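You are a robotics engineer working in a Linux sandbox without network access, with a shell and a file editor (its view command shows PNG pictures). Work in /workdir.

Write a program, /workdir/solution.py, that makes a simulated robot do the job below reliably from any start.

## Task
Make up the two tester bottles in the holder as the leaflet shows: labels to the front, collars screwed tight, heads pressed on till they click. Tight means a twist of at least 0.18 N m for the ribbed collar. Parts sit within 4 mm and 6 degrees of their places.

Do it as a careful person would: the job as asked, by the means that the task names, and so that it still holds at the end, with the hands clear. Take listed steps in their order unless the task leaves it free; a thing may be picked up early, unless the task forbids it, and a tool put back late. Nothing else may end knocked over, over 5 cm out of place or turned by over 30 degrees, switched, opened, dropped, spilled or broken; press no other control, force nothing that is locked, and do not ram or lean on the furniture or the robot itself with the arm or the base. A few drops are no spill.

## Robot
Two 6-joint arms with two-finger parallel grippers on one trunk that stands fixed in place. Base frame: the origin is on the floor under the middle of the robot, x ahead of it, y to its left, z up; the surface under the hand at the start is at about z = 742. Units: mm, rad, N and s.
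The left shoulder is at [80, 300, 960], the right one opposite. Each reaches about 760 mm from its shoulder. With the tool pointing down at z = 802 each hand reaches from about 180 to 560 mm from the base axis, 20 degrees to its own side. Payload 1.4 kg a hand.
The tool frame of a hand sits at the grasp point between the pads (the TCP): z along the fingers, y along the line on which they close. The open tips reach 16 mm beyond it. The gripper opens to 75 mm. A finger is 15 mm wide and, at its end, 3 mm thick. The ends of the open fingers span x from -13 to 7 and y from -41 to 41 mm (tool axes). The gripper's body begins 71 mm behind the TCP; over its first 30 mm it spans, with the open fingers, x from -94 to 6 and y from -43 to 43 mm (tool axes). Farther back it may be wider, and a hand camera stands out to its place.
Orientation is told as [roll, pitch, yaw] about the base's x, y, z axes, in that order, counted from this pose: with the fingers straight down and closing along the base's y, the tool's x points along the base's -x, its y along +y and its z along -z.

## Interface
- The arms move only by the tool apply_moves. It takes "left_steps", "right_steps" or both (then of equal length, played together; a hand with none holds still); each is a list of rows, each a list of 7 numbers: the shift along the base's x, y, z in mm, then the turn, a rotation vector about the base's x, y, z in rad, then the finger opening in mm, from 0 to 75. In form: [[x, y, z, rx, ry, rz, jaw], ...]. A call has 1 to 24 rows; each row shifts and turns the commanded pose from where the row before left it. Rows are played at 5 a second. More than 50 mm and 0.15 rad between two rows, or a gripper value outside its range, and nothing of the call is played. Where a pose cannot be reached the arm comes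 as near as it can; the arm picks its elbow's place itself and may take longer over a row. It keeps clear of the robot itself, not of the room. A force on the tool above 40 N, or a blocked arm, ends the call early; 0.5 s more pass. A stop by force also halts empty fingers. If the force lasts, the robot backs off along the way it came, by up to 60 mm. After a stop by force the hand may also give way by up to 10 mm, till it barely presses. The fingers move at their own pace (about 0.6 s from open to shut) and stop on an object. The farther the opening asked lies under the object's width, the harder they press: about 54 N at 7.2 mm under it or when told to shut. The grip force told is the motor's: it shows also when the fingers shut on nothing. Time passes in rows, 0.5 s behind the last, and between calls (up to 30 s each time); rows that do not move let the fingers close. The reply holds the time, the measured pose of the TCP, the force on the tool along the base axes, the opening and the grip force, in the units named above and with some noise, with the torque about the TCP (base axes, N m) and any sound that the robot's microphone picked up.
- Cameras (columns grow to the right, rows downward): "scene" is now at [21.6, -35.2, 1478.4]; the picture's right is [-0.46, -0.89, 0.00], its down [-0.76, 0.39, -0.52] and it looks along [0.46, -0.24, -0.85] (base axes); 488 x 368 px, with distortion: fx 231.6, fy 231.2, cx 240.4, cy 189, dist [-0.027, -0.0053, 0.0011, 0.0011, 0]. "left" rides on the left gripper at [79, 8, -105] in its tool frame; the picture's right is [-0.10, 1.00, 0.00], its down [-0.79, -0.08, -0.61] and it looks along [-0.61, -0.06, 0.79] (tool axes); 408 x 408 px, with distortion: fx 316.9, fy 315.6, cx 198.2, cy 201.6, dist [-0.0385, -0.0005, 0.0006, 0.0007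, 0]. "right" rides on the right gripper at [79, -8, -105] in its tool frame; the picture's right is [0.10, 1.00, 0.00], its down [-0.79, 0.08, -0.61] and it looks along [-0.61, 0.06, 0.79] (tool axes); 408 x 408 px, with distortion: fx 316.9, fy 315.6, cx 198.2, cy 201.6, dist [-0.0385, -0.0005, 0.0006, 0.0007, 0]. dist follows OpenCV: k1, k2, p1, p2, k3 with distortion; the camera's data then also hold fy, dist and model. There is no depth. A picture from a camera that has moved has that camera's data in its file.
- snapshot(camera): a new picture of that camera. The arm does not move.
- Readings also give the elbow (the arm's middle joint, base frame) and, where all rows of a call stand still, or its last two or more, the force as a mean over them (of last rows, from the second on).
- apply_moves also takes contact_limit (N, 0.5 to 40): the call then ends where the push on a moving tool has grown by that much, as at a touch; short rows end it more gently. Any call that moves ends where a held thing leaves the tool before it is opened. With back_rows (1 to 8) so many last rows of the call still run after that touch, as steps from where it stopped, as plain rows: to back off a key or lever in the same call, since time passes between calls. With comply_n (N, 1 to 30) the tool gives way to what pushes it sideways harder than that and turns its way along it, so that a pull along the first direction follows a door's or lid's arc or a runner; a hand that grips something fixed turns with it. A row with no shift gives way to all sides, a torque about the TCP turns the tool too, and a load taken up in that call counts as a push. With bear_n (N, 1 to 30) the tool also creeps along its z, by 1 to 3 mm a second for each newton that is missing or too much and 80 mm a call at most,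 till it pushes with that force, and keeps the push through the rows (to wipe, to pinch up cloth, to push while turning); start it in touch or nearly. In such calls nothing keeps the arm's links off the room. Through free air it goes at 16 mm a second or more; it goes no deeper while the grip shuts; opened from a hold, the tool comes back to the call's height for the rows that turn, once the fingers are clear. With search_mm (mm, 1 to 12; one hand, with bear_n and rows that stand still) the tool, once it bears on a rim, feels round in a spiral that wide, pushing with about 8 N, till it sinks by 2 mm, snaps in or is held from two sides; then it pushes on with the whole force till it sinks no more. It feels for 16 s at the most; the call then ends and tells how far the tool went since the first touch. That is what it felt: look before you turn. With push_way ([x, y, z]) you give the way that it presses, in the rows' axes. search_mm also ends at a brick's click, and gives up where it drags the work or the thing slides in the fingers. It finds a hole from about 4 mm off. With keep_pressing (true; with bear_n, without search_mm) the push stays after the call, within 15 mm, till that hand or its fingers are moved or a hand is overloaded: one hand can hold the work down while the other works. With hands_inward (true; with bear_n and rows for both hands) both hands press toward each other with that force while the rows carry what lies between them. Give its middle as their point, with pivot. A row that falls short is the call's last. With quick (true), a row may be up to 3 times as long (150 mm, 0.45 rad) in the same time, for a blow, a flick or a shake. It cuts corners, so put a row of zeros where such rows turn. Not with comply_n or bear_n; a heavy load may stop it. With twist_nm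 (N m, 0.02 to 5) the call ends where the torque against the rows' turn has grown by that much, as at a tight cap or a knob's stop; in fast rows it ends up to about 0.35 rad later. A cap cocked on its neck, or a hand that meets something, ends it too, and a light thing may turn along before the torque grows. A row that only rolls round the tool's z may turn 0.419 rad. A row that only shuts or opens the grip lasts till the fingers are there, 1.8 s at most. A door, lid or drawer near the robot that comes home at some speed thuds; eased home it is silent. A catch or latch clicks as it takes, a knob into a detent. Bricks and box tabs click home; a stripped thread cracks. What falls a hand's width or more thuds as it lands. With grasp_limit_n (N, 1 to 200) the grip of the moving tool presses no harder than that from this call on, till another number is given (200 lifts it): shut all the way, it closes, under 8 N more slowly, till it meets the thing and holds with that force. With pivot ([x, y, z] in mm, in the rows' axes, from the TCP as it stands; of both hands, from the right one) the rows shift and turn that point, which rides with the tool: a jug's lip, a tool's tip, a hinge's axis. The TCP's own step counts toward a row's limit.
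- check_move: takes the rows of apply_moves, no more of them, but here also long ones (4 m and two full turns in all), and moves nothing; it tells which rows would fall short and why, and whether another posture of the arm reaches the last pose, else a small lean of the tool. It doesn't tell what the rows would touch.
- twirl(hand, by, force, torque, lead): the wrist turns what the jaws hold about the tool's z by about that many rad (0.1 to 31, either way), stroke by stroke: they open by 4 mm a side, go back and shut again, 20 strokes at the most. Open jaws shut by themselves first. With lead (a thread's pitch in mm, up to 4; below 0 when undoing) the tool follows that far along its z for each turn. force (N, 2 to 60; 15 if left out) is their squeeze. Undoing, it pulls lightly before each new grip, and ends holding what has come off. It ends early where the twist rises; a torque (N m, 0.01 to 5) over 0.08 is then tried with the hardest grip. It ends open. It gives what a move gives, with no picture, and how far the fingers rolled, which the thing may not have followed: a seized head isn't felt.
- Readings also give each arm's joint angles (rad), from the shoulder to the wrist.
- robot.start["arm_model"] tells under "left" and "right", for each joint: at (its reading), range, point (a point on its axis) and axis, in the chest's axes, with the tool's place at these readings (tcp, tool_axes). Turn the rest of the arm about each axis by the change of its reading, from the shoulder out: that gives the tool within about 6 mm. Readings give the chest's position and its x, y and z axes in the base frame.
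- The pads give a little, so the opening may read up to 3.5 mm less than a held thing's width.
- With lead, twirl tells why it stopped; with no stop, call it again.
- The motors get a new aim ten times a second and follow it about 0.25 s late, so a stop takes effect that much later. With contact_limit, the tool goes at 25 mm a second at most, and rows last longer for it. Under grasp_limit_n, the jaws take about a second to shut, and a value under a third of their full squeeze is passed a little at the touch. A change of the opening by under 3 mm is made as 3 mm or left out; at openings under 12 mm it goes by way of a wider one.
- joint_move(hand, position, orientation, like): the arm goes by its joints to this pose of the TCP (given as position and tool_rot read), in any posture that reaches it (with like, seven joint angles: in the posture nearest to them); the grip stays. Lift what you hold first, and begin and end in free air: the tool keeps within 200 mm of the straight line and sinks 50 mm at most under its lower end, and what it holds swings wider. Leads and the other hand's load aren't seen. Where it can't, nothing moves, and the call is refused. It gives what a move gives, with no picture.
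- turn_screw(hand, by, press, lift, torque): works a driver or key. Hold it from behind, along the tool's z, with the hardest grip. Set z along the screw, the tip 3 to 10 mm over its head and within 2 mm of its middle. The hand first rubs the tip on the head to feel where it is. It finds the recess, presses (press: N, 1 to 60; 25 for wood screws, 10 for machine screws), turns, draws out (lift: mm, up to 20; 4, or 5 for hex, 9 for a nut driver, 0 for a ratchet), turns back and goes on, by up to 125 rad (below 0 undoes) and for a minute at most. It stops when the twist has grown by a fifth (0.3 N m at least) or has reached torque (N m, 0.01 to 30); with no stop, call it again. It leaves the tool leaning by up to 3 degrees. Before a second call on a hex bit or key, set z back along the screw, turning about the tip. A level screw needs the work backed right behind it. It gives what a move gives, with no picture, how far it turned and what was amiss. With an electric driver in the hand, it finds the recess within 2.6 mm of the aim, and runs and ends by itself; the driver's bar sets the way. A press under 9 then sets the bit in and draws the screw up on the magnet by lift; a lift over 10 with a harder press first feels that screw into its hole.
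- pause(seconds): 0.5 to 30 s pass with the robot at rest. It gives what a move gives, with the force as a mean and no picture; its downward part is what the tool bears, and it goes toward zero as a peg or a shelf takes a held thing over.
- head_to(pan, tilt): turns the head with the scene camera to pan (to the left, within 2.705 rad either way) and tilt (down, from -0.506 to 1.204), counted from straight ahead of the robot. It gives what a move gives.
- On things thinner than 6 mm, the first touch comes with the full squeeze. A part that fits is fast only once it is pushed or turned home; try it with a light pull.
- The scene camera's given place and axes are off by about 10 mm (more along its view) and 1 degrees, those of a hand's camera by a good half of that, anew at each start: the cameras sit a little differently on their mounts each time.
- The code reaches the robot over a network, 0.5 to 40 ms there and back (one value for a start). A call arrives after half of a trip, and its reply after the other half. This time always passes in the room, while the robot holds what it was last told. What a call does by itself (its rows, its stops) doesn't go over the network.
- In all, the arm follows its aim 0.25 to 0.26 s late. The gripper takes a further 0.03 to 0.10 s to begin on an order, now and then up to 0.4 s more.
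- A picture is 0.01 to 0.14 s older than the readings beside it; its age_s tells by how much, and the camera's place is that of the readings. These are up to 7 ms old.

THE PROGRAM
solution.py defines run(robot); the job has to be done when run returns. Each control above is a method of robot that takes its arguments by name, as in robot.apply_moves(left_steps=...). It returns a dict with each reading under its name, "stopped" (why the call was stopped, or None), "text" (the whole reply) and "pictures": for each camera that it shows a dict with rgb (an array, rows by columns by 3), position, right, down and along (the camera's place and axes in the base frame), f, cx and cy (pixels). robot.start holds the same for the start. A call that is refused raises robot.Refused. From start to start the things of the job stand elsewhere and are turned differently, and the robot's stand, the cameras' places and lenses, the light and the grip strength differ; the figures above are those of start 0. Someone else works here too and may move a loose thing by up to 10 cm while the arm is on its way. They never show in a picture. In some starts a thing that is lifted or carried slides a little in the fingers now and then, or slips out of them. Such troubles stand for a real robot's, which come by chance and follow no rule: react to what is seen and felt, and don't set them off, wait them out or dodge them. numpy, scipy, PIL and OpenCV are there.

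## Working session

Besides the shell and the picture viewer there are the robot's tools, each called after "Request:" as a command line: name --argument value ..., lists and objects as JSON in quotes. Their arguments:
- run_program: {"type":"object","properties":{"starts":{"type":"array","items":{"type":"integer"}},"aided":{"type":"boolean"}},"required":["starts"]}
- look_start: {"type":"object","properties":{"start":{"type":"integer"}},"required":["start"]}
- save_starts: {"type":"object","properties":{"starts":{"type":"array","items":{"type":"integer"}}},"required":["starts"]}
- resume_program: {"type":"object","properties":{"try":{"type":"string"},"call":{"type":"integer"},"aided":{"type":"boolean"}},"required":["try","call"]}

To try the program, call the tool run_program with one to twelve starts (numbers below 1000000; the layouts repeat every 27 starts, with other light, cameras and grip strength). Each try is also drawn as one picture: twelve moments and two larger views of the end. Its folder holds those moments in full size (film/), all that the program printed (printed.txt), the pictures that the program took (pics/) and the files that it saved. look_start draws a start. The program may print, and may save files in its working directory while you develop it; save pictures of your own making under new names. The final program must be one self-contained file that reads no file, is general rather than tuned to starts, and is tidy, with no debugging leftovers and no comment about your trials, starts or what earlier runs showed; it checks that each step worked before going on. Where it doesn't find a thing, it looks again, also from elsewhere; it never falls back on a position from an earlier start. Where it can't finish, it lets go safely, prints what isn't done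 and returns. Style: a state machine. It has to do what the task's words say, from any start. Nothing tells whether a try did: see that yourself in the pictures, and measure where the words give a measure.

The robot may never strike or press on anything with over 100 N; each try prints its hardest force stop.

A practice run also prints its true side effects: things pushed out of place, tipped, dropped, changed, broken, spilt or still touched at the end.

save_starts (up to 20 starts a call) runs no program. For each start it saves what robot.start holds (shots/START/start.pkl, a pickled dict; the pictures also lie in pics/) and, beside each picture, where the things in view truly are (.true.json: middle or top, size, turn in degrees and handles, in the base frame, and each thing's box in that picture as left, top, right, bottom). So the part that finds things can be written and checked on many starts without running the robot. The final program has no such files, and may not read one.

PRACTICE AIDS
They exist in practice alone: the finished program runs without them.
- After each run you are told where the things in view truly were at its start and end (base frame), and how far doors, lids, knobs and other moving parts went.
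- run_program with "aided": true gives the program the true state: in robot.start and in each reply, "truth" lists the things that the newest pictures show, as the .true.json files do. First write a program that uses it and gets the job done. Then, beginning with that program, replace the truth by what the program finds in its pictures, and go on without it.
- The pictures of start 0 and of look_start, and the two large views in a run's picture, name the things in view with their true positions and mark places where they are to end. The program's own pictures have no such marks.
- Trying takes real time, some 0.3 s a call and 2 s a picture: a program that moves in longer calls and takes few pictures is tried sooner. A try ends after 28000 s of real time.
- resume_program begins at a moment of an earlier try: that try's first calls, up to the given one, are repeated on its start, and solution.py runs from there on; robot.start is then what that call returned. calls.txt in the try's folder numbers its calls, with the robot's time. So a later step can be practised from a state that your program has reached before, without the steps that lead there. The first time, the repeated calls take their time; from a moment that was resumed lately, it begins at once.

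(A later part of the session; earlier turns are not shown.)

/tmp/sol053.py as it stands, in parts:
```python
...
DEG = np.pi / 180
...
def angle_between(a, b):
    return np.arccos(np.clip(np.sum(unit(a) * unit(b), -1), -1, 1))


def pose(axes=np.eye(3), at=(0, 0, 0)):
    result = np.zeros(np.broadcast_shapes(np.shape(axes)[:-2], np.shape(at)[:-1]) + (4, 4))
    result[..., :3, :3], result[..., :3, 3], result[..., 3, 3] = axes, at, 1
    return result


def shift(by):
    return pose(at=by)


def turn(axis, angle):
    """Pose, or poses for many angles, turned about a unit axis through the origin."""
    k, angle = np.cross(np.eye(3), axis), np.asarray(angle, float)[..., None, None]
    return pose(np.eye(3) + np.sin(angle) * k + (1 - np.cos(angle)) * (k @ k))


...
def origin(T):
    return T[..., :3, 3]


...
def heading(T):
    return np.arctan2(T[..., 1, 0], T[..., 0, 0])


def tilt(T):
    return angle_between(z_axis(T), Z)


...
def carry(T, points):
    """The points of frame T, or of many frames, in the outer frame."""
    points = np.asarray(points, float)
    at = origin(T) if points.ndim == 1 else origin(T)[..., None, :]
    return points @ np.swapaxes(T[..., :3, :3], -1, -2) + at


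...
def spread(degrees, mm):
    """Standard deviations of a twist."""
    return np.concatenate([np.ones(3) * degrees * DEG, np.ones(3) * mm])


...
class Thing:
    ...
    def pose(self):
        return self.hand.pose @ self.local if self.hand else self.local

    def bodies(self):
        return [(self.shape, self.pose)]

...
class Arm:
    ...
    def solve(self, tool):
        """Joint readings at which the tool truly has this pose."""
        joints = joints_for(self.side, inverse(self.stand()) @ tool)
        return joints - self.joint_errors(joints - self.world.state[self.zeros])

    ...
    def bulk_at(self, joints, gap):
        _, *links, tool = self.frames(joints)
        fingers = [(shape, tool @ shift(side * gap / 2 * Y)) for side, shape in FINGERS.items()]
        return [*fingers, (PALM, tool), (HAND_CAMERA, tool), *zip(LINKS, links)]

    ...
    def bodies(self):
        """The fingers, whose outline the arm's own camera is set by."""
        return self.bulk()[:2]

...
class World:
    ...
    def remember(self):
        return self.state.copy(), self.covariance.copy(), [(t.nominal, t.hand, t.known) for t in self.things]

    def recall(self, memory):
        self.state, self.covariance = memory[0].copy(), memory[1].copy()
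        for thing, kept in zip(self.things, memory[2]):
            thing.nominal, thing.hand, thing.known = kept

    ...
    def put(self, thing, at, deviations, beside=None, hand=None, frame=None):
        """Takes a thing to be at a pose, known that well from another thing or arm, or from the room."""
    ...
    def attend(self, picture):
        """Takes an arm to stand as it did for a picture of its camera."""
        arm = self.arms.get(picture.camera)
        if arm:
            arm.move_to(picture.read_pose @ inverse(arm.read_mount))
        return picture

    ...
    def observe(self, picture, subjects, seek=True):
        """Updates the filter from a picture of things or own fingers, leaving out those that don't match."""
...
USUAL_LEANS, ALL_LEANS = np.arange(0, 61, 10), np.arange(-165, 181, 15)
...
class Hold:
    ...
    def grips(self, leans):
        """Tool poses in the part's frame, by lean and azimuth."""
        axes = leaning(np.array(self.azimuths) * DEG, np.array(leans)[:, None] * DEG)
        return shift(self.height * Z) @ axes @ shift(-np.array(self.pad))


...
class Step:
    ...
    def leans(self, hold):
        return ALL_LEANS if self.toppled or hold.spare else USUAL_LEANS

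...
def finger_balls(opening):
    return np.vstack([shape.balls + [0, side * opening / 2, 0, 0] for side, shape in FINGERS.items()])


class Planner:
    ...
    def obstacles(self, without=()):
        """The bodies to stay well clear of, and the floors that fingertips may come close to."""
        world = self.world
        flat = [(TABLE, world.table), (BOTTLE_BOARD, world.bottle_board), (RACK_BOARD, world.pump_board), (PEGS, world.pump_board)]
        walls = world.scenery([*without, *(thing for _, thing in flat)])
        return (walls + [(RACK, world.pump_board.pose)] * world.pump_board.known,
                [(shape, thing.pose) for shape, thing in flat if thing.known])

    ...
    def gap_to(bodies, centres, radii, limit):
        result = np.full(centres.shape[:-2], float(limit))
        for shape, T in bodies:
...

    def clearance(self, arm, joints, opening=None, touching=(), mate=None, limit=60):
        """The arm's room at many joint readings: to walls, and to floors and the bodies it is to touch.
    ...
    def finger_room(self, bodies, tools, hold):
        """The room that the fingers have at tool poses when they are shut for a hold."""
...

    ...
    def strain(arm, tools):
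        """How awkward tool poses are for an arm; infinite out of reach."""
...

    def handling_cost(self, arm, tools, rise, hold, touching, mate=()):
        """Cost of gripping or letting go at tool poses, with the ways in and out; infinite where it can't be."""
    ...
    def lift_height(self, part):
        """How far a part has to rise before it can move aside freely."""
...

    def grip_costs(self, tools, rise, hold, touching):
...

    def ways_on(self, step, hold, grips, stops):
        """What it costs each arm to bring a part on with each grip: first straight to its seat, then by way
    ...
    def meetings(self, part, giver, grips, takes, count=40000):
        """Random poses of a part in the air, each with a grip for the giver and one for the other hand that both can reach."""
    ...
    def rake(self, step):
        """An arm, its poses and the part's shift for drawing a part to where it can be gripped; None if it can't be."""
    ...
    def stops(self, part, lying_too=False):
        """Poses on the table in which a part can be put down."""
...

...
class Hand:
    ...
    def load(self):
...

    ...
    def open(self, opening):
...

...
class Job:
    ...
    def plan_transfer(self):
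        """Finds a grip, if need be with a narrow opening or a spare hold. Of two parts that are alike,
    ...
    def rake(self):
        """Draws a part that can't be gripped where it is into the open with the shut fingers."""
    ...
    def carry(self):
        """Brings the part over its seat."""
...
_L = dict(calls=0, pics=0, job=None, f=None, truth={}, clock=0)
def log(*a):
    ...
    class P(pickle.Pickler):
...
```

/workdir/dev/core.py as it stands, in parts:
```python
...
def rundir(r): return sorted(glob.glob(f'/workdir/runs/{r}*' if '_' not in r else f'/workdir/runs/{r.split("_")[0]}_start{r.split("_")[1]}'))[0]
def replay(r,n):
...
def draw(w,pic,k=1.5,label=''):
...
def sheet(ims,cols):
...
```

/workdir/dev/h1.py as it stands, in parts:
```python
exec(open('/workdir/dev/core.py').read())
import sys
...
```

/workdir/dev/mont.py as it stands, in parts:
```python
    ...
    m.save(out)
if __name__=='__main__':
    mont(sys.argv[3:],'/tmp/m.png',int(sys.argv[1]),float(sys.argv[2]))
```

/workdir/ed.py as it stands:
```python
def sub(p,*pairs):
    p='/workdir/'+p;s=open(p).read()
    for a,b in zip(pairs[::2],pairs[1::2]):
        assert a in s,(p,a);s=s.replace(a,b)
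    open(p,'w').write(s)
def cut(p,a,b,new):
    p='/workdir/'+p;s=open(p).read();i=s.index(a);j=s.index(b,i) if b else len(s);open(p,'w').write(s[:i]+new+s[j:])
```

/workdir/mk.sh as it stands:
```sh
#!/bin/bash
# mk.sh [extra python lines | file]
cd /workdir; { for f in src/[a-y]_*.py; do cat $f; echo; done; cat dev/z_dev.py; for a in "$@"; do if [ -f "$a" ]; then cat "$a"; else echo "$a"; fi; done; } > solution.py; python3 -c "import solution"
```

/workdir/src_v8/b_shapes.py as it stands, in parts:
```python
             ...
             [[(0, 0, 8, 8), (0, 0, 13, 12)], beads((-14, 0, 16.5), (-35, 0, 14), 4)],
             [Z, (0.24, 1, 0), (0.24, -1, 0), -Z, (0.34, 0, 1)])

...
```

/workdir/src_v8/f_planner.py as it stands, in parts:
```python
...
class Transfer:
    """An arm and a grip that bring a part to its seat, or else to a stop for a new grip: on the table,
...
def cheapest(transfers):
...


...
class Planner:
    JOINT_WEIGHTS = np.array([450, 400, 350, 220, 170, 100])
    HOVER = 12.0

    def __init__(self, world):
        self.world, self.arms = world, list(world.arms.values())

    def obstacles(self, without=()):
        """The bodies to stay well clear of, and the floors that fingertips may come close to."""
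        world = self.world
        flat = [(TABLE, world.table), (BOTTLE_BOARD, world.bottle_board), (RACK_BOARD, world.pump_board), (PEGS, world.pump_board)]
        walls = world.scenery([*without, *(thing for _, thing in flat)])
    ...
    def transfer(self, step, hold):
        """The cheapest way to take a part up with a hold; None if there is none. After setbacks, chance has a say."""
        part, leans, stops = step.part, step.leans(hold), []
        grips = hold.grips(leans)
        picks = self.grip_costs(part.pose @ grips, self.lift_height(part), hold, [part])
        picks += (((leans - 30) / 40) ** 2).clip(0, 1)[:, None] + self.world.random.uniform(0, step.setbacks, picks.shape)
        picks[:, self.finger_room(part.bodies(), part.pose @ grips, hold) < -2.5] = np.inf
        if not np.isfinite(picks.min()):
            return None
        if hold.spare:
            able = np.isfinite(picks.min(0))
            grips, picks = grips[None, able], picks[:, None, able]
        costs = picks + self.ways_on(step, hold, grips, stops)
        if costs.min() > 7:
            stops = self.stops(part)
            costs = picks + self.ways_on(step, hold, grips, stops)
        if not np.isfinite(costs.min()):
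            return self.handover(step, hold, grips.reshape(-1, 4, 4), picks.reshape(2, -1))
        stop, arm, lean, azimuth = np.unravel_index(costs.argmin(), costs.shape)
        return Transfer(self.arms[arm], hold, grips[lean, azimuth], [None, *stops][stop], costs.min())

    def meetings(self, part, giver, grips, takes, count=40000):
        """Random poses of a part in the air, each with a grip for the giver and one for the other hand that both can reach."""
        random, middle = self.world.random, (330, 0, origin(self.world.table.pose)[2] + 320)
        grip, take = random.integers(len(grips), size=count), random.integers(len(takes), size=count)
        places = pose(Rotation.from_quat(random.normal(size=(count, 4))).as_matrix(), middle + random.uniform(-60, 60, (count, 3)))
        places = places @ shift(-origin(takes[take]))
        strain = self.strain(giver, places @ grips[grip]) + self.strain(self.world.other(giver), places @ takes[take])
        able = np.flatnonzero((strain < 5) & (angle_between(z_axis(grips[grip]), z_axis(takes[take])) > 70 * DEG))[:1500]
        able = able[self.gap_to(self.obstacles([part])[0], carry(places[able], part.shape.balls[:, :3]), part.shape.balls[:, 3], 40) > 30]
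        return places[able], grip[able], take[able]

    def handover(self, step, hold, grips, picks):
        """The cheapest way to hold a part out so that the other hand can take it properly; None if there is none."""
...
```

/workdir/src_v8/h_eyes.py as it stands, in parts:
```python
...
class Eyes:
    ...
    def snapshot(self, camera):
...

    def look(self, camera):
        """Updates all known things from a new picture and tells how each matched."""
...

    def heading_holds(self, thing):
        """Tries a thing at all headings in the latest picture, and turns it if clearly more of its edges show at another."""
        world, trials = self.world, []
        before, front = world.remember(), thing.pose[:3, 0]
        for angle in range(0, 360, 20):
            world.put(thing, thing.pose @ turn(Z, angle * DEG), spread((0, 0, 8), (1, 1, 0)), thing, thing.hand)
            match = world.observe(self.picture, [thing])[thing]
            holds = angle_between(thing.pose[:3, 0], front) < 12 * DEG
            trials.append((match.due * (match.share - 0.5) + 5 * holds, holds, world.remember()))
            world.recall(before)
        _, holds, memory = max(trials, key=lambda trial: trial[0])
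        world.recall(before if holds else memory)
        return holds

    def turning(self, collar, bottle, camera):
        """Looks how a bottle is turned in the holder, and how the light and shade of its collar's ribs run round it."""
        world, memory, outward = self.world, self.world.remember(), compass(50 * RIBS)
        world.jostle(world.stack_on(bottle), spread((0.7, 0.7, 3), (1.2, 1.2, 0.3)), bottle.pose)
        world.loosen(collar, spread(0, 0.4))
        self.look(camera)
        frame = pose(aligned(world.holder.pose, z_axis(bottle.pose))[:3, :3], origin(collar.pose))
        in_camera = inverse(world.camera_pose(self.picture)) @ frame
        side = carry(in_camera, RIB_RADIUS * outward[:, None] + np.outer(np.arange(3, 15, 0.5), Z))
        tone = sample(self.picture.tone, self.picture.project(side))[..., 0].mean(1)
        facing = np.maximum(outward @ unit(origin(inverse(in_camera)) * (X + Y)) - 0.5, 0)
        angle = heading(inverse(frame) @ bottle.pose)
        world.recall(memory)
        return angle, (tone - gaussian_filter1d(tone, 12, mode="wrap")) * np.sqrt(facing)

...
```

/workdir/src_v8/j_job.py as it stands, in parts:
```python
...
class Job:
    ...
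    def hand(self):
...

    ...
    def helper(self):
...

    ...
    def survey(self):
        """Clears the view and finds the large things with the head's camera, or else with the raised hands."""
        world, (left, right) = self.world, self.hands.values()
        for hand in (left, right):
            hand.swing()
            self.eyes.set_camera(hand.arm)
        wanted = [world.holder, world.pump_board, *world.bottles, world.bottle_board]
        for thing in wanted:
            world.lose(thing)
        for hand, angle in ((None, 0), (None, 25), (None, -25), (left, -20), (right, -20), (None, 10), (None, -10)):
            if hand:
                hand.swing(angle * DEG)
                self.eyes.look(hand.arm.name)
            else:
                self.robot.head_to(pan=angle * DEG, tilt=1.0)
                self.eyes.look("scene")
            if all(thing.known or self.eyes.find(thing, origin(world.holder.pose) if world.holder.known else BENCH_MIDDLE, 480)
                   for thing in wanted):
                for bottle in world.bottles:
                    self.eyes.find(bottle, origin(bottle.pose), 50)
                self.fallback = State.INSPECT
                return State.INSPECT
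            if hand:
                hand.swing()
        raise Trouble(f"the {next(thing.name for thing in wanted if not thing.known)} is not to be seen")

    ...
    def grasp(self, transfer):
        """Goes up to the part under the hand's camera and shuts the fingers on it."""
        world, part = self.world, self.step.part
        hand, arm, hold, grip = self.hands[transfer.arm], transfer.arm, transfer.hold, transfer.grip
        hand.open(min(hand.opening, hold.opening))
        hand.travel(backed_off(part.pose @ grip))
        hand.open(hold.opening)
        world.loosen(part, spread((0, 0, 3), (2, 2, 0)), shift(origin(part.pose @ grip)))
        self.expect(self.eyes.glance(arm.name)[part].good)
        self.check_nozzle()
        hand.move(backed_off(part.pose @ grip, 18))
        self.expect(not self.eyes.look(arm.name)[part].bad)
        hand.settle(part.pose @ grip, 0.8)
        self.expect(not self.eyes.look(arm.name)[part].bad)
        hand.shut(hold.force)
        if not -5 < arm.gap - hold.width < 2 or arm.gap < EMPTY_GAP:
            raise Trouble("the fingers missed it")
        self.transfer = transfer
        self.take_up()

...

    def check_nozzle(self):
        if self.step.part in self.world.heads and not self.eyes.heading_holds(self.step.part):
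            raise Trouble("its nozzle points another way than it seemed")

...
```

View /tmp/m.png

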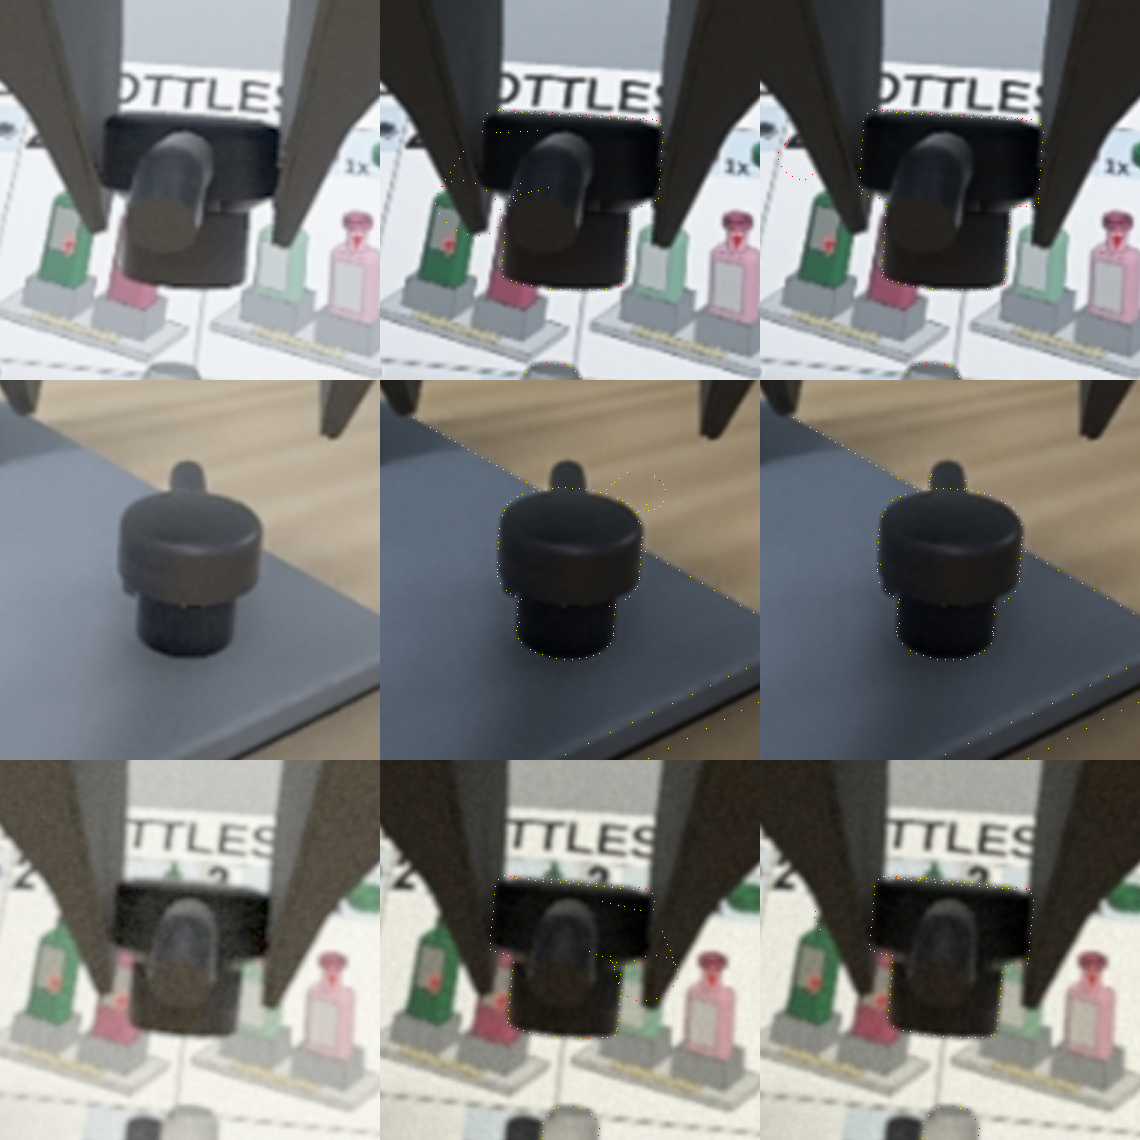

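```bash
cd /workdir && cat > dev/h2.py <<'E'
exec(open('/workdir/dev/core.py').read())
import sys
job=load(rundir('054_235')+'/st/c628_PICK.job',None);_L['job']=job;w=job.world;P=job.planner;step=job.step;part=step.part
print(part.pose,origin(w.table.pose),carry(part.pose,part.shape.corners)[:,2].min())
for slack in (16,8):
  for hold in step.holds:
    hold=replace(hold,slack=slack);leans=step.leans(hold);grips=hold.grips(leans)
    picks=P.grip_costs(part.pose@grips,P.lift_height(part),hold,[part]);fr=P.finger_room(part.bodies(),part.pose@grips,hold)
    st=np.array([P.strain(a,part.pose@grips) for a in P.arms])
    print(slack,hold.height,np.isfinite(st).sum((1,2)),np.isfinite(picks).sum((1,2)),(np.isfinite(picks)&(fr>=-2.5)).sum((1,2)))
    for ai,a in enumerate(P.arms):
        ok=np.isfinite(st[ai]);T=(part.pose@grips)[ok];idx=np.argwhere(ok)
        wl,fl=P.clearance(a,a.solve(T),hold.opening,[part],(),20);tb=P.finger_room(P.obstacles()[1],T,hold)
        fb=finger_balls(hold.opening);to=P.gap_to(P.obstacles()[1],carry(T,fb[:,:3]),fb[:,3],20);po=P.gap_to(part.bodies(),carry(T,fb[:,:3]),fb[:,3],20)
        sc=np.minimum(np.minimum(fl,tb),fr[ok]+2.5)
        for k in np.argsort(-sc)[:3]: print('   ',a.name,'lean',leans[idx[k,0]],'az',hold.azimuths[idx[k,1]],np.array([wl[k],fl[k],to[k],po[k],tb[k],fr[ok][k],picks[ai][ok][k]]))
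E
python3 dev/h2.py; grep -n -A14 "^def finger\b\|^def finger(" src/b_shapes.py; grep -n -B12 -A3 "^FINGERS" src/b_shapes.py
```

```text
[[  0.88  -0.31   0.36 383.08]
 [  0.42   0.16  -0.89 139.76]
 [  0.22   0.94   0.27 752.03]
 [  0.     0.     0.     1.  ]] [  0.     0.   743.49] 743.5120461455855
16 16 [ 7 25] [0 0] [0 0]
    left lean 60 az -20 [ 20.   -17.49 -14.61   3.    -6.97  -1.01    inf]
    left lean 75 az -20 [ 20.   -19.32 -17.86   3.09 -10.22  -1.21    inf]
    left lean 90 az -20 [ -8.62 -24.63 -21.91   3.36 -14.27  -2.24    inf]
    right lean -15 az 160 [-20.1  -12.16 -12.14   2.81  -4.5   -0.53    inf]
    right lean 30 az -20 [ -9.33 -12.18 -12.16   4.07  -4.52  -0.19    inf]
    right lean 45 az -20 [ 16.91 -12.4  -12.38   3.47  -4.74  -0.56    inf]
16 14.5 [12 21] [0 0] [0 0]
    left lean 60 az -130 [-37.84  -0.7   -0.7    3.59   2.74  -0.7     inf]
    left lean 75 az -130 [-35.35  -0.71  -0.72   3.47   2.73  -1.22    inf]
    left lean 90 az -130 [-9.89 -1.56 -1.56  3.26  1.88 -1.18   inf]
    right lean 60 az -50 [20.   -7.42 -7.4  -1.81 -1.23 -5.09   inf]
    right lean -75 az 130 [20.   -7.47 -7.45 -1.73 -1.27 -1.8    inf]
    right lean 45 az -50 [20.   -7.52 -7.49  1.47 -1.32 -2.36   inf]
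16 3 [ 97 156] [6 1] [4 0]
    left lean 120 az 260 [20.    1.39  1.4   3.85  1.85 -0.6   2.04]
    left lean 120 az 250 [20.    0.45  0.46  3.89  1.34 -0.6   6.5 ]
    left lean 105 az 250 [20.    0.78  0.79  3.68  1.67 -2.07  3.57]
    right lean -60 az 80 [20.    2.47  2.47  3.04  2.93 -1.76   inf]
    right lean -75 az 90 [20.    0.44  0.45  3.78  2.23 -0.48   inf]
    right lean -45 az 80 [20.    1.78  1.79  2.45  2.25 -2.73  1.6 ]
8 16 [ 7 25] [0 0] [0 0]
    left lean 60 az -20 [ 20.   -17.49 -10.79   1.47  -6.97  -1.01    inf]
    left lean 75 az -20 [ 20.   -19.32 -14.04   1.57 -10.22  -1.21    inf]
    left lean 90 az -20 [ -8.62 -24.63 -18.09   0.92 -14.27  -2.24    inf]
    right lean 0 az 0 [-25.96 -10.85  -8.75   1.83  -5.01  -0.33    inf]
    right lean -15 az 160 [-20.1  -11.15  -8.32   0.7   -4.5   -0.53    inf]
    right lean 30 az -20 [ -9.52 -11.17  -8.34   0.97  -4.52  -0.19    inf]
8 14.5 [12 21] [0 0] [0 0]
    left lean 75 az -130 [-35.35   0.92   1.     0.91   2.73  -1.22    inf]
    left lean 60 az -130 [-37.84   0.64   1.02   0.63   2.74  -0.7     inf]
    left lean 90 az -130 [-9.89  0.16  0.16  1.42  1.88 -1.18   inf]
    right lean 60 az -50 [20.   -4.34 -4.31 -3.28 -1.23 -5.09   inf]
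    right lean -75 az 130 [20.   -4.38 -4.36 -1.39 -1.27 -1.8    inf]
    right lean 45 az -50 [20.   -4.43 -4.41 -0.73 -1.32 -2.36   inf]
8 3 [ 97 156] [4 2] [2 1]
    left lean 120 az 260 [20.    0.32  1.62  0.3   1.85 -0.6   9.35]
    left lean 120 az 250 [20.    0.32  0.9   0.3   1.34 -0.6   9.36]
    left lean 105 az 260 [20.   -0.04  1.95 -0.05  2.18 -2.07   inf]
    right lean -75 az 90 [20.    0.79  1.34  0.82  2.23 -0.48   inf]
    right lean -60 az 90 [20.    0.43  0.52  0.45  1.41 -1.66  6.89]
    right lean -60 az 80 [20.    0.37  2.7   0.35  2.93 -1.76   inf]
234-def finger_shape(side):
235-    mirror = np.array([1, side, 1])
236-    tip = np.vstack([FINGER_OUTLINE[2:5], [(-7.5, 2.4, 13.2)], FINGER_WAIST]) * mirror
237-    balls = np.vstack([beads((4, 1.5, 14), (2.5, 4, -12), 2, 3.5), beads((-6, 1.5, 12), (-26, 3, -12), 2, 3),
238-                       beads((-1, 1.5, 14), (-12, 4, -12), 2, 3.5), beads((2, 5, -17), (-4, 13, -56), 4, 11),
239-                       beads((-15, 5, -17), (-30, 13, -56), 4, 11), beads((-30, 4, -17), (-58, 13, -56), 4, 11),
240-                       beads((-72, 13, -63), (-90, 13, -66), 11)])
241-    return Shape([hull("black", tip, FINGER_OUTLINE * mirror),
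242-                  hull("black", np.vstack([FINGER_WAIST, FINGER_ROOT]) * mirror),
243-                  hull("black", ((-46, 13.5, -62) + CORNERS * (52.5, 11, 10)) * mirror)], [balls * [1, side, 1, 1]])
244-
245-
246:FINGERS = {side: finger_shape(side) for side in (1, -1)}
247-PALM = Shape([block("black", (-44, 0, -76), (101, 88, 30)), pipe("black", (-44, 0, -195), (-44, 0, -90), 30, ())],
248-             [beads((x, -30, -77), (x, 30, -77), 16) for x in (-8, -32, -56, -80)]
249-             + [beads((-44, 0, -110), (-44, 0, -180), 33), [(-80, 0, -100, 18)]])
```

```bash
cd /workdir && cat > dev/h3.py <<'E'
exec(open('/workdir/dev/core.py').read())
job=load(rundir('054_235')+'/st/c628_PICK.job',None);_L['job']=job;w=job.world;P=job.planner;step=job.step;part=step.part
hold=step.holds[2];grips=hold.grips(ALL_LEANS).reshape(-1,4,4)
picks=P.grip_costs(part.pose@grips,25,hold,[part]);picks[:,P.finger_room(part.bodies(),part.pose@grips,hold)<-2.5]=np.inf
giver,taker=P.arms;G=grips[np.isfinite(picks[0])]
for th,leans in ((step.hold,USUAL_LEANS),(step.holds[1],USUAL_LEANS),(replace(step.holds[1],height=17,pad=(0,0,10)),USUAL_LEANS),(replace(step.hold,azimuths=(-130,-50,50,130),spare=True),USUAL_LEANS)):
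    takes=th.grips(leans);ways=P.ways_on(step,th,takes,P.stops(part));ok=np.isfinite(ways[:,1].min(0));takes=takes[ok];idx=np.argwhere(ok)
    places,g,t=P.meetings(part,giver,G,takes);giving,taking=places@G[g],places@takes[t]
    a=P.handling_cost(giver,giving,0,hold,[part],taker.bulk_at(taker.solve(taking),th.width));b=P.handling_cost(taker,taking,0,th,[part],giver.bulk_at(giver.solve(giving),hold.width))
    print(th.height,len(takes),len(places),np.isfinite(a).sum(),np.isfinite(b).sum(),np.isfinite(a+b).sum(),np.min(a+b,initial=np.inf),{(int(leans[i]),th.azimuths[j]) for i,j in idx[t[np.isfinite(a+b)]]})
for att in part.shape.attitudes:
    for h in (0,3,6):
        S=shift((380,160,743.5+h))@turn(Z,np.arange(0,360,30)*DEG)@att
        print(att[2,:3],h,P.handling_cost(giver,S[:,None]@G,30,hold,[part]).min())
E
python3 dev/h3.py
```

```text
16 70 799 13 0 0 inf set()
14.5 39 819 36 11 0 inf set()
17 39 779 70 7 0 inf set()
16 26 829 0 0 0 inf set()
[ 0. -0.  1.] 0 inf
[ 0. -0.  1.] 3 inf
[ 0. -0.  1.] 6 inf
[0.23 0.97 0.  ] 0 0.5798129898975088
[0.23 0.97 0.  ] 3 0.579334663849528
[0.23 0.97 0.  ] 6 0.5788303008652405
[ 0.23 -0.97  0.  ] 0 inf
[ 0.23 -0.97  0.  ] 3 inf
[ 0.23 -0.97  0.  ] 6 inf
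[ 0. -0. -1.] 0 inf
[ 0. -0. -1.] 3 inf
[ 0. -0. -1.] 6 inf
[ 0.32 -0.    0.95] 0 inf
[ 0.32 -0.    0.95] 3 inf
[ 0.32 -0.    0.95] 6 inf
```

```bash
cd /workdir && cat > dev/h4.py <<'E'
exec(open('/workdir/dev/core.py').read())
from multiprocessing import Pool
def work(a):
    ai,h,spot=a
    job=load(rundir('054_235')+'/st/c628_PICK.job',None);_L['job']=job;w=job.world;P=job.planner;step=job.step;part=step.part
    w.put(part,shift((*spot,origin(w.table.pose)[2]))@turn(Z,h*DEG)@part.shape.attitudes[ai],spread(0,0))
    t=time.process_time();ok=job.plan_transfer();T=job.transfer
    if not ok: return f"{a} tilt{tilt(part.pose)/DEG:.0f} NONE rake={bool(P.rake(step))} {time.process_time()-t:.0f}s"
    G=T.hold.grips(ALL_LEANS);i,j=np.unravel_index(np.abs(G-T.grip).sum((2,3)).argmin(),G.shape[:2])
    return f"{a} tilt{tilt(part.pose)/DEG:.0f} {T.arm.name[0]} h{T.hold.height} s{T.hold.slack} l{ALL_LEANS[i]} a{T.hold.azimuths[j]} {'over' if T.sequel else 'stop%d'%(tilt(T.stop)/DEG) if T.stop is not None else 'direct'} c{T.cost:.0f} {time.process_time()-t:.0f}s"
if __name__=='__main__':
    for r in Pool(2).imap(work,eval(sys.argv[1])): print(r,flush=True)
E
python3 dev/h4.py "[(a,h,(375,126)) for a in (1,) for h in range(0,360,30)]+[(1,h,(330,-100)) for h in range(0,360,30)]+[(3,h,(375,126)) for h in range(0,360,60)]"
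```

```text
(1, 0, (375, 126)) tilt90 l h3 s16 l-120 a80 over c8 13s
(1, 30, (375, 126)) tilt90 l h3 s16 l135 a250 over c11 15s
(1, 60, (375, 126)) tilt90 l h3 s16 l135 a260 over c12 16s
(1, 90, (375, 126)) tilt90 r h3 s16 l-105 a80 over c9 17s
(1, 120, (375, 126)) tilt90 l h3 s16 l-120 a90 over c13 17s
(1, 150, (375, 126)) tilt90 l h3 s16 l-120 a80 over c8 16s
(1, 180, (375, 126)) tilt90 l h3 s16 l-120 a90 over c9 15s
(1, 210, (375, 126)) tilt90 l h3 s16 l-105 a70 over c7 15s
(1, 240, (375, 126)) tilt90 l h3 s16 l-105 a60 over c9 13s
(1, 270, (375, 126)) tilt90 l h3 s16 l-90 a100 over c20 12s
(1, 300, (375, 126)) tilt90 l h3 s16 l-105 a90 over c10 12s
(1, 330, (375, 126)) tilt90 l h3 s16 l-120 a80 over c8 12s
(1, 0, (330, -100)) tilt90 r h3 s16 l-120 a90 over c10 15s
(1, 30, (330, -100)) tilt90 r h3 s16 l-105 a80 over c8 16s
(1, 60, (330, -100)) tilt90 r h3 s16 l-105 a80 over c8 16s
(1, 90, (330, -100)) tilt90 r h3 s16 l-105 a60 over c12 19s
(1, 120, (330, -100)) tilt90 l h3 s16 l-105 a80 over c9 16s
(1, 150, (330, -100)) tilt90 l h3 s16 l-105 a60 over c9 16s
(1, 180, (330, -100)) tilt90 l h3 s16 l-105 a60 over c9 16s
(1, 210, (330, -100)) tilt90 r h3 s16 l-105 a80 over c8 14s
(1, 240, (330, -100)) tilt90 r h3 s16 l-105 a70 over c8 14s
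(1, 270, (330, -100)) tilt90 r h3 s16 l-105 a60 over c10 14s
(1, 300, (330, -100)) tilt90 l h3 s16 l-105 a90 over c8 14s
(1, 330, (330, -100)) tilt90 l h3 s16 l-105 a90 over c8 13s
(3, 0, (375, 126)) tilt180 l h3 s16 l180 a290 over c6 23s
(3, 60, (375, 126)) tilt180 l h3 s16 l-165 a250 over c7 23s
(3, 120, (375, 126)) tilt180 l h3 s16 l165 a270 over c7 25s
(3, 180, (375, 126)) tilt180 l h3 s16 l180 a280 over c7 24s
(3, 240, (375, 126)) tilt180 r h3 s16 l-135 a80 over c7 24s
(3, 300, (375, 126)) tilt180 r h3 s16 l-135 a70 over c6 25s
```

```bash
cd /workdir && grep -h "find he. True" runs/*/log.txt | sed -E 's/.* t([0-9]+) .*, ([0-9]+)\)$/\1 \2/' | sort | uniq -c | sort -k3n | awk '$3>25{printf "%s×%s/%s ", $1,$2,$3}'; echo; cat > /tmp/e.py <<'E'
from ed import sub
sub('src/b_shapes.py','[Z, (0.24, 1, 0), (0.24, -1, 0), -Z, (0.34, 0, 1)]','[Z, (0.24, 1, 0), (0.24, -1, 0), -Z, (0.34, 0, 1), (0.24, 1, 0.32), (0.24, -1, 0.32)]')
E
PYTHONPATH=. python3 /tmp/e.py; python3 dev/h4.py "[(5,h,(375,126)) for h in range(0,360,30)]+[(6,h,(330,-100)) for h in range(0,360,30)]"
```

```text
4×76/72 5×74/72 1×93/93 
(5, 0, (375, 126)) tilt73 l h3 s16 l-105 a70 over c11 13s
(5, 30, (375, 126)) tilt73 NONE rake=False 38s
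(5, 60, (375, 126)) tilt73 r h3 s16 l-90 a90 over c23 20s
(5, 90, (375, 126)) tilt73 r h3 s16 l-105 a80 over c13 21s
(5, 120, (375, 126)) tilt73 l h3 s16 l-105 a80 over c11 21s
(5, 150, (375, 126)) tilt73 l h3 s16 l-105 a70 over c10 19s
(5, 180, (375, 126)) tilt73 l h3 s16 l-105 a80 over c9 18s
(5, 210, (375, 126)) tilt73 l h3 s16 l-105 a70 over c10 16s
(5, 240, (375, 126)) tilt73 r h14.5 s8 l60 a-130 stop18 c15 24s
(5, 270, (375, 126)) tilt73 r h14.5 s8 l60 a-130 stop18 c16 21s
(5, 300, (375, 126)) tilt73 l h3 s16 l-90 a90 over c20 12s
(5, 330, (375, 126)) tilt73 l h3 s16 l-105 a70 over c12 11s
(6, 0, (330, -100)) tilt73 r h3 s16 l-105 a280 over c11 16s
(6, 30, (330, -100)) tilt73 r h3 s16 l-105 a280 over c10 15s
(6, 60, (330, -100)) tilt73 r h3 s16 l-105 a280 over c11 15s
(6, 90, (330, -100)) tilt73 l h14.5 s8 l60 a130 stop18 c15 30s
(6, 120, (330, -100)) tilt73 l h3 s16 l-90 a290 over c12 16s
(6, 150, (330, -100)) tilt73 r h3 s16 l-90 a290 over c14 20s
(6, 180, (330, -100)) tilt73 r h3 s16 l-105 a280 over c11 20s
(6, 210, (330, -100)) tilt73 r h3 s16 l-105 a280 over c9 20s
(6, 240, (330, -100)) tilt73 r h3 s16 l-90 a280 over c15 12s
(6, 270, (330, -100)) tilt73 l h3 s16 l-90 a290 over c13 11s
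(6, 300, (330, -100)) tilt73 l h3 s16 l-90 a280 over c11 15s
(6, 330, (330, -100)) tilt73 NONE rake=False 42s
```

```bash
cd /workdir && cat src/e_finder.py | sed -n 1,170p | grep -n "attitudes"; cat > dev/v.py <<'E'
exec(open('/workdir/dev/core.py').read())
ims=[]
for n in sys.argv[2:]:
    job,pic=replay(sys.argv[1],n);ims.append(draw(job.world,pic,1.2,n))
sheet(ims,3)
E
python3 dev/v.py 054_235 194 195 196
```

```text
93:        attitude = random.integers(-1, len(shape.attitudes), len(rays)).clip(0)
95:        core, middle = np.moveaxis(carry(turn(Z, headings) @ shape.attitudes[attitude], [shape.core, shape.middle]), 1, 0)
102:        cores = self.world.resting(shape, shape.attitudes[trials[:, 0].astype(int)], trials[:, 1:3], trials[:, 3]) @ shift(shape.core)
114:        trials = random.choice(trials, 1000 + 600 * len(shape.attitudes) + 2000 * propped, p=chance / chance.sum())
```

View /tmp/m.png

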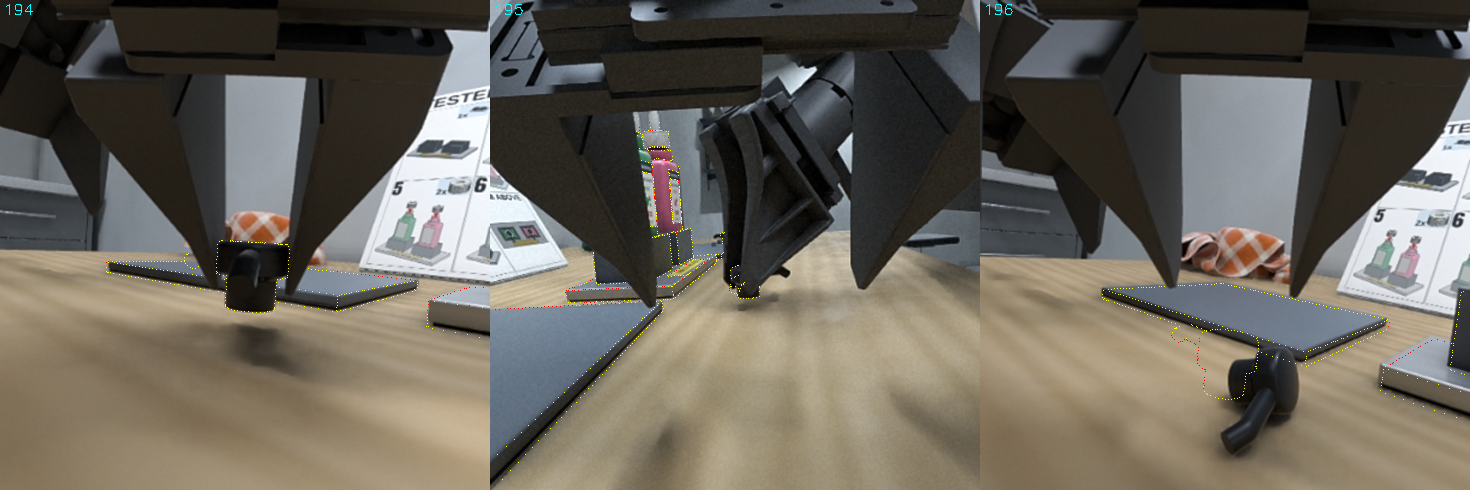

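```bash
cd /workdir && cat > /tmp/e.py <<'E'
from ed import sub
s=open('src/h_eyes.py').read()
sub('src/h_eyes.py',s[s.index("    def heading_holds("):s.index("    def turning(")],'''    def heading_holds(self, thing, pictures):
        """Tries a thing at all headings in some pictures, and turns it if clearly more of its edges show at another."""
        world, trials = self.world, []
        before, front = world.remember(), thing.pose[:3, 0]
        for angle, doubt in [(0, 0)] + [(angle, 1) for angle in range(0, 360, 20)]:
            world.put(thing, thing.pose @ turn(Z, angle * DEG), doubt * spread((0, 0, 8), (1, 1, 0)), thing, thing.hand)
            matches = [world.observe(picture, [thing])[thing] for picture in pictures]
            holds = angle_between(thing.pose[:3, 0], front) < 12 * DEG
            trials.append((sum(match.due * (match.share - 0.5) for match in matches) + 5 * holds, holds, world.remember()))
            world.recall(before)
        _, holds, memory = max(trials, key=lambda trial: trial[0])
        world.recall(before if holds else memory)
        return holds

''')
sub('src/j_job.py','''    def check_nozzle(self):
        if self.step.part in self.world.heads and not self.eyes.heading_holds(self.step.part):''','''    def check_nozzle(self, *pictures):
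        if self.step.part in self.world.heads and not self.eyes.heading_holds(self.step.part, pictures):''',
'''.good)
        self.check_nozzle()''','''.good)
        self.check_nozzle(self.eyes.picture)''',
'''        self.eyes.look(hand.arm.name)
        self.check_nozzle()''','''        self.eyes.look(hand.arm.name)
        self.check_nozzle(self.eyes.snapshot(self.helper.arm.name), self.eyes.snapshot(hand.arm.name))''')
sub('src/f_planner.py','''            return self.handover(step, hold, grips.reshape(-1, 4, 4), picks.reshape(2, -1))
''','''            grips, picks = grips.reshape(-1, 4, 4), picks.reshape(2, -1)
            return self.handover(step, hold, grips, picks) or self.removal(step, hold, grips, picks)
''','''    def meetings(self''','''    def removal(self, step, hold, grips, picks):
        """A way to lay a toppled part down anew in the open, where other grips may serve; None if there is none."""
        if not step.toppled:
            return None
        stops, easiest = self.stops(step.part, True), np.argsort(picks.min(0))[:8]
        costs = picks[:, None, easiest] + self.grip_costs(stops[:, None] @ grips[easiest], 30, hold, [step.part])
        costs += self.LAST_RESORT + self.world.random.uniform(0, 3, (len(stops), 1))
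        return cheapest(Transfer(self.arms[arm], hold, grips[easiest[grip]], stops[stop], cost)
                        for (arm, stop, grip), cost in np.ndenumerate(costs))

    def meetings(self''','    HOVER = 12.0\n','    HOVER, LAST_RESORT = 12.0, 20.0\n')
E
PYTHONPATH=. python3 /tmp/e.py; python3 dev/h4.py "[(5,30,(375,126)),(6,330,(330,-100)),(5,240,(375,126)),(5,20,(375,126)),(1,0,(430,0)),(1,90,(430,0)),(2,180,(425,0)),(5,270,(430,0))]"
cat > dev/h5.py <<'E'
exec(open('/workdir/dev/core.py').read())
from multiprocessing import Pool
def work(a):
    r,n=a;o=[]
    for wrong in (0,0,25,-40,90,180):
        job,pic=replay(r,n);w=job.world;t=job.step.part
        _,side=replay(r,n-1);_L['job']=job;w.random=np.random.default_rng(len(o))
        job.eyes.snapshot=lambda c:w.attend(pic);job.eyes.look(pic.camera);h=heading(t.pose)
        w.put(t,t.pose@turn(Z,wrong*DEG),spread(0,0),t,t.hand)
        k=job.eyes.heading_holds(t,[side,pic]);o.append(f"{wrong}:{int(k)}/{((heading(t.pose)-h)/DEG+180)%360-180:.0f}")
    return r,n,side.camera,pic.camera,' '.join(o)
if __name__=='__main__':
    J=[]
    for d in sorted(glob.glob('/workdir/runs/054*')):
        on=False
        for l in open(d+'/log.txt'):
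            if l.startswith('== PRESS'): on=True
            elif on and l.startswith('  p'): J.append(('054_'+d.split('start')[1],int(l.split()[0][1:])));on=False
    for r in Pool(2).imap(work,J): print(*r,flush=True)
E
python3 dev/h5.py
```

```text
(5, 30, (375, 126)) tilt73 l h3 s16 l105 a260 stop89 c24 13s
(6, 330, (330, -100)) tilt73 l h3 s16 l-60 a280 stop89 c23 16s
(5, 240, (375, 126)) tilt73 r h3 s16 l-60 a70 stop89 c25 12s
(5, 20, (375, 126)) tilt73 l h3 s16 l-105 a70 over c11 12s
(1, 0, (430, 0)) tilt90 r h3 s16 l-90 a100 over c22 15s
(1, 90, (430, 0)) tilt90 l h3 s16 l135 a250 over c11 17s
(2, 180, (425, 0)) tilt90 r h3 s16 l-105 a290 over c11 15s
(5, 270, (430, 0)) tilt73 NONE rake=False 5s
054_221 191 left right 0:1/0 0:1/0 25:0/0 -40:0/0 90:0/-0 180:0/0
054_221 206 left right 0:1/0 0:1/0 25:0/-0 -40:0/0 90:0/0 180:0/0
054_223 195 left right 0:1/0 0:1/0 25:0/-0 -40:0/-0 90:0/-0 180:0/-0
054_223 210 left right 0:1/0 0:1/0 25:0/-0 -40:0/-0 90:0/0 180:0/-0
054_229 209 left right 0:1/0 0:1/0 25:0/-0 -40:0/-0 90:0/-0 180:0/-0
054_229 222 left right 0:1/0 0:1/0 25:0/-0 -40:0/-0 90:0/-1 180:0/-0
054_230 191 left right 0:1/0 0:1/0 25:0/-0 -40:0/-0 90:0/-0 180:0/-0
054_230 204 left right 0:1/0 0:1/0 25:0/-0 -40:0/-0 90:0/-0 180:0/-0
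054_231 214 left right 0:1/0 0:1/0 25:0/-0 -40:0/-0 90:0/-0 180:0/-0
054_231 231 left right 0:1/0 0:1/0 25:0/0 -40:0/0 90:0/0 180:0/0
054_232 197 left right 0:1/0 0:1/0 25:0/-0 -40:0/-0 90:0/-0 180:0/-1
054_232 210 left right 0:1/0 0:1/0 25:0/-0 -40:0/-0 90:0/-0 180:0/-0
054_233 187 left right 0:1/0 0:1/0 25:0/-0 -40:0/-0 90:0/-0 180:0/-0
054_233 200 left right 0:1/0 0:1/0 25:0/-0 -40:0/-0 90:0/-0 180:0/-0
054_234 191 left right 0:1/0 0:1/0 25:0/-0 -40:0/-0 90:0/-0 180:0/0
054_234 208 left right 0:1/0 0:1/0 25:0/-0 -40:0/-0 90:0/-0 180:0/-0
054_235 189 left right 0:1/0 0:1/0 25:0/-0 -40:0/-0 90:0/-0 180:0/-0
054_235 227 right left 0:1/0 0:1/0 25:0/-0 -40:0/-0 90:0/1 180:0/-0
054_236 183 left right 0:1/0 0:1/0 25:0/0 -40:0/0 90:0/-0 180:0/-0
054_236 198 left right 0:1/0 0:1/0 25:0/-0 -40:0/-0 90:0/-0 180:0/-0
054_237 209 left right 0:1/0 0:1/0 25:0/-0 -40:0/0 90:0/-0 180:0/3
054_237 224 left right 0:1/0 0:1/0 25:0/-0 -40:0/-0 90:0/-0 180:0/-0
054_9118 214 left right 0:1/0 0:1/0 25:0/-0 -40:0/19 90:0/15 180:0/19
054_9118 236 right left 0:1/0 0:1/0 25:0/0 -40:0/0 90:0/0 180:0/0
054_9118 260 right left 0:1/0 0:1/0 25:0/-0 -40:0/-0 90:0/-0 180:0/-0
```

```bash
cd /workdir && cat > /tmp/e.py <<'E'
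from ed import sub
sub('src/j_job.py','''        self.check_nozzle(self.eyes.snapshot(self.helper.arm.name), self.eyes.snapshot(hand.arm.name))''','''        close_view = self.eyes.picture
        self.check_nozzle(self.eyes.snapshot(self.helper.arm.name), close_view)''')
E
PYTHONPATH=. python3 /tmp/e.py; ./mk.sh "RESUME='/workdir/runs/054_start235/st/c628_PICK.job'"
```

```text
(no output)
```

Request:
resume_program --try "054_start235" --call 628 --aided true

```text
start 235: the program ran to its end; ended at 1333 s after 154 calls; force stops 0; side effects: none; picture: runs/055_start235/film.png
truly, at the start (base frame, mm): green bottle middle [556.0, 198.0, 829.0], turned -176.0 degrees; green neck ring middle [630.0, 236.0, 747.0], turned -33.0 degrees; pump middle [624.0, -189.0, 853.0], turned -84.0 degrees; pink bottle middle [549.0, 349.0, 829.0], turned 33.0 degrees; pink neck ring middle [436.0, 238.0, 755.0], turned 25.0 degrees; pump middle [632.0, -259.0, 853.0], turned -84.0 degrees; ribbed collar middle [532.0, -156.0, 759.0], turned -84.0 degrees; pump head middle [530.0, -259.0, 760.0], turned -84.0 degrees; ribbed collar middle [538.0, -208.0, 759.0], turned -84.0 degrees; pump head middle [543.0, -313.0, 760.0], turned 59.0 degrees; bottle board middle [505.0, 266.0, 745.0], turned -79.0 degrees
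truly, at the end (base frame, mm): green bottle middle [517.0, 68.0, 833.0], turned -83.0 degrees; green neck ring middle [516.0, 68.0, 887.0], turned -53.0 degrees; pump middle [517.0, 69.0, 857.0], turned -66.0 degrees; pink bottle middle [531.0, -32.0, 833.0], turned -82.0 degrees; pink neck ring middle [531.0, -31.0, 887.0], turned 2.0 degrees; pump middle [532.0, -31.0, 857.0], turned -56.0 degrees; ribbed collar middle [531.0, -32.0, 908.0], turned -107.0 degrees; pump head middle [519.0, -33.0, 952.0], turned -82.0 degrees; ribbed collar middle [517.0, 68.0, 908.0], turned -129.0 degrees; pump head middle [504.0, 67.0, 952.0], turned -80.0 degrees
head for the pink bottle: the fingers missed it
head for the pink bottle: the fingers missed it
head for the pink bottle: the fingers missed it
head for the pink bottle: the right arm fell short
head for the pink bottle: the right arm fell short
Both testers are made up.
```

```bash
cd /workdir && sed -E 's/(ho|bobo|pubo|grbo|pibo|grri|piri|pu0|pu1|co0|co1|he1)[0-9]+:[0-9]+ //g; s/ M\[[^]]*\]//; s/ T\[[^]]*\]$//' runs/055_start235/log.txt | grep -v "lag\|n2 d\[0. 0. 0.\]" | grep -B3 "^!!\|^== [A-BD-QS-Z]\|find" | grep -v "^--\|CHOOSE\| s " | cut -c1-190 | head -70
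```

```text
== PICK step9 head call628 cpu1
   c635 t1029 l n2 d[ 0.3  0.4 -0.3] r[0.  0.  0.1] j33  -> [378.7 138.  762.8] F[-1.   1.   0.5] g32.5/0.1  
  p3 l he0154:76 T[ 0.5 -1.4  3.4]/72
   c637 t1031 l n3 d[0. 0. 0.] r[0. 0. 0.] j0 {'grasp_limit_n': 20} -> [379.3 138.5 762.9] F[-0.3  0.   0.8] g22.7/18.4  
!! Trouble the fingers missed it
   c642 t1039 l n18 d[-140.6  362.5  233.4] r[  0.6  15.8 116.9] j35  -> [ 230.2  515.5 1037. ] F[-0.1  0.9 -2.3] g34.7/0.2  
== PICK step9 head call643 cpu17
   c650 t1066 l n2 d[ 0.2  0.4 -0.2] r[-0.   0.1  0.1] j33  -> [378.7 137.9 762.6] F[-1.2  0.3  0.8] g31.9/0.2  
  p7 l he0155:78 T[ 0.1 -1.5  3.3]/72
   c652 t1068 l n3 d[0. 0. 0.] r[0. 0. 0.] j0 {'grasp_limit_n': 20} -> [379.5 138.  763. ] F[ 0.2 -1.1  1.3] g23.0/16.6  
!! Trouble the fingers missed it
   c657 t1076 l n19 d[-141.2  363.3  233.9] r[  0.7  15.7 117.2] j35  -> [ 231.   515.4 1036.6] F[2.  2.3 2.8] g35.0/0.1  
== PICK step9 head call658 cpu36
   c664 t1102 l n4 d[  2.8  -5.6 -17. ] r[0.  0.1 0. ] j33  -> [378.  136.8 762.7] F[-2.1  0.9  1.1] g31.9/0.0  
  p11 l he0153:76 T[ 0.6 -1.   3.2]/73
   c666 t1104 l n3 d[0. 0. 0.] r[0. 0. 0.] j0 {'grasp_limit_n': 20} -> [378.3 137.1 762.5] F[ 0.3  0.7 -0.6] g22.7/18.2  
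!! Trouble the fingers missed it
   c671 t1112 l n18 d[-140.3  364.5  233.2] r[  0.2  15.8 116.1] j35  -> [ 231.5  514.5 1035.5] F[ 0.6  0.5 -2. ] g34.7/0.3  
== PICK step9 head call672 cpu54
   c681 t1142 l n4 d[ 0.5 -0.3 25.1] r[0.1 0.  0.1] j0  -> [376.  138.3 786.9] F[ 1.  -0.4 -0.9] g16.0/17.4  
== SET_ASIDE step9 head call682 cpu72
  p22 l he0147:83 T[-0.5 -0.4  3. ]/93
== LOCATE step9 head call695 cpu74
  p24 r pibo12:95
  hints [ 192.4 -163.6  751.8] [ 380.4 -160.   752.2] ([380.0, -160.0, 750.0], 4.0, 93)
   c700 t1170 r n8 d[-240.4   39.1   -7.6] r[  1.2  -1.5 -41.4] j75  -> [ 100.8 -185.7  897.4] F[0.7 0.  0.6] g75.0/0.2  {'right hand out of reach, approached as far as the arm can': "row 8 
!! Trouble the right arm fell short
   c703 t1174 r n13 d[ 132.2 -318.1  138.6] r[ -5.6 -11.  -57. ] j75  -> [ 232.  -502.  1036.5] F[-1.5  1.3 -2.2] g75.0/0.0  
== LOCATE step9 head call704 cpu76
  p26 r pubo92:69
  hints [ 196.9 -201.   751.8] [ 376.6 -160.7  752.2] ([380.0, -160.0, 750.0], 4.0, 93)
   c707 t1185 r n17 d[-296.    54.9   -7.4] r[   2.2   -3.1 -106. ] j75  -> [ 111.9 -183.7  902.3] F[1.2 0.3 0.6] g75.0/0.0  {'right hand out of reach, approached as far as the arm can': "ro
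!! Trouble the right arm fell short
   c710 t1190 r n12 d[ 121.1 -320.   133.8] r[ -7.1 -10.9 -43.5] j75  -> [ 232.3 -502.5 1033.6] F[-0.3  1.   0.1] g75.0/0.1  
== LOCATE step9 head call711 cpu78
  p30 r pibo12:97
   c718 t1203 r n8 d[-40.4  51.6  17.3] r[ -9.5   7.1 -44.8] j75  -> [ 315.3 -201.3  858.6] F[ 3.1  0.6 -1.5] g75.0/0.0  
  p31 r pubo61:96
  find he0 True [ 394.9 -151.8  755.1] h-12 t91 ([380.0, -160.0, 750.0], 4.0, 93)
== PICK step9 head call719 cpu92
   c731 t1249 l n4 d[ 0.1 -0.1 25. ] r[-0.2 -0.2  0.2] j0  -> [ 388.9 -156.6  793.1] F[-0.6  0.3 -1. ] g15.7/18.3  
== HAND_OVER step9 head call732 cpu108
  p43 l he041:86 seat[ 2.3  0.5 24.1] ax[1.6 2.6] yaw0.5 btilt0.0 inhand[-0.9 -0.3  3.8] a[-43.2   3.3] T[ 0.9 -1.2  3.6]/3
  p44 r he0122:85 seat[ 2.2  0.9 23.6] ax[2.7 1.2] yaw-0.7 btilt0.1 inhand[-0.2  0.4  3.6] a[-43.9   1.8] T[ 1.2 -1.1  3. ]/3
  p45 l he041:85 seat[ 2.   0.8 23.7] ax[2.7 1.2] yaw-0.8 btilt0.1 inhand[-0.1  0.4  3.5] a[-43.9   1.8] T[ 1.  -1.2  3.1]/3
== PRESS step9 head call758 cpu125
  p54 l he066:87 seat[ 1.3 -1.6  0.2] ax[-1.9  0.5] yaw2.3 btilt0.1 T[ 1.6 -3.   0.4]/3
  p55 r he0109:82 seat[0.7 0.  0.5] ax[-1.5 -1. ] yaw0.9 btilt0.1 T[ 1.  -1.7  0. ]/3
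== FINISH step9 head call780 cpu132
```

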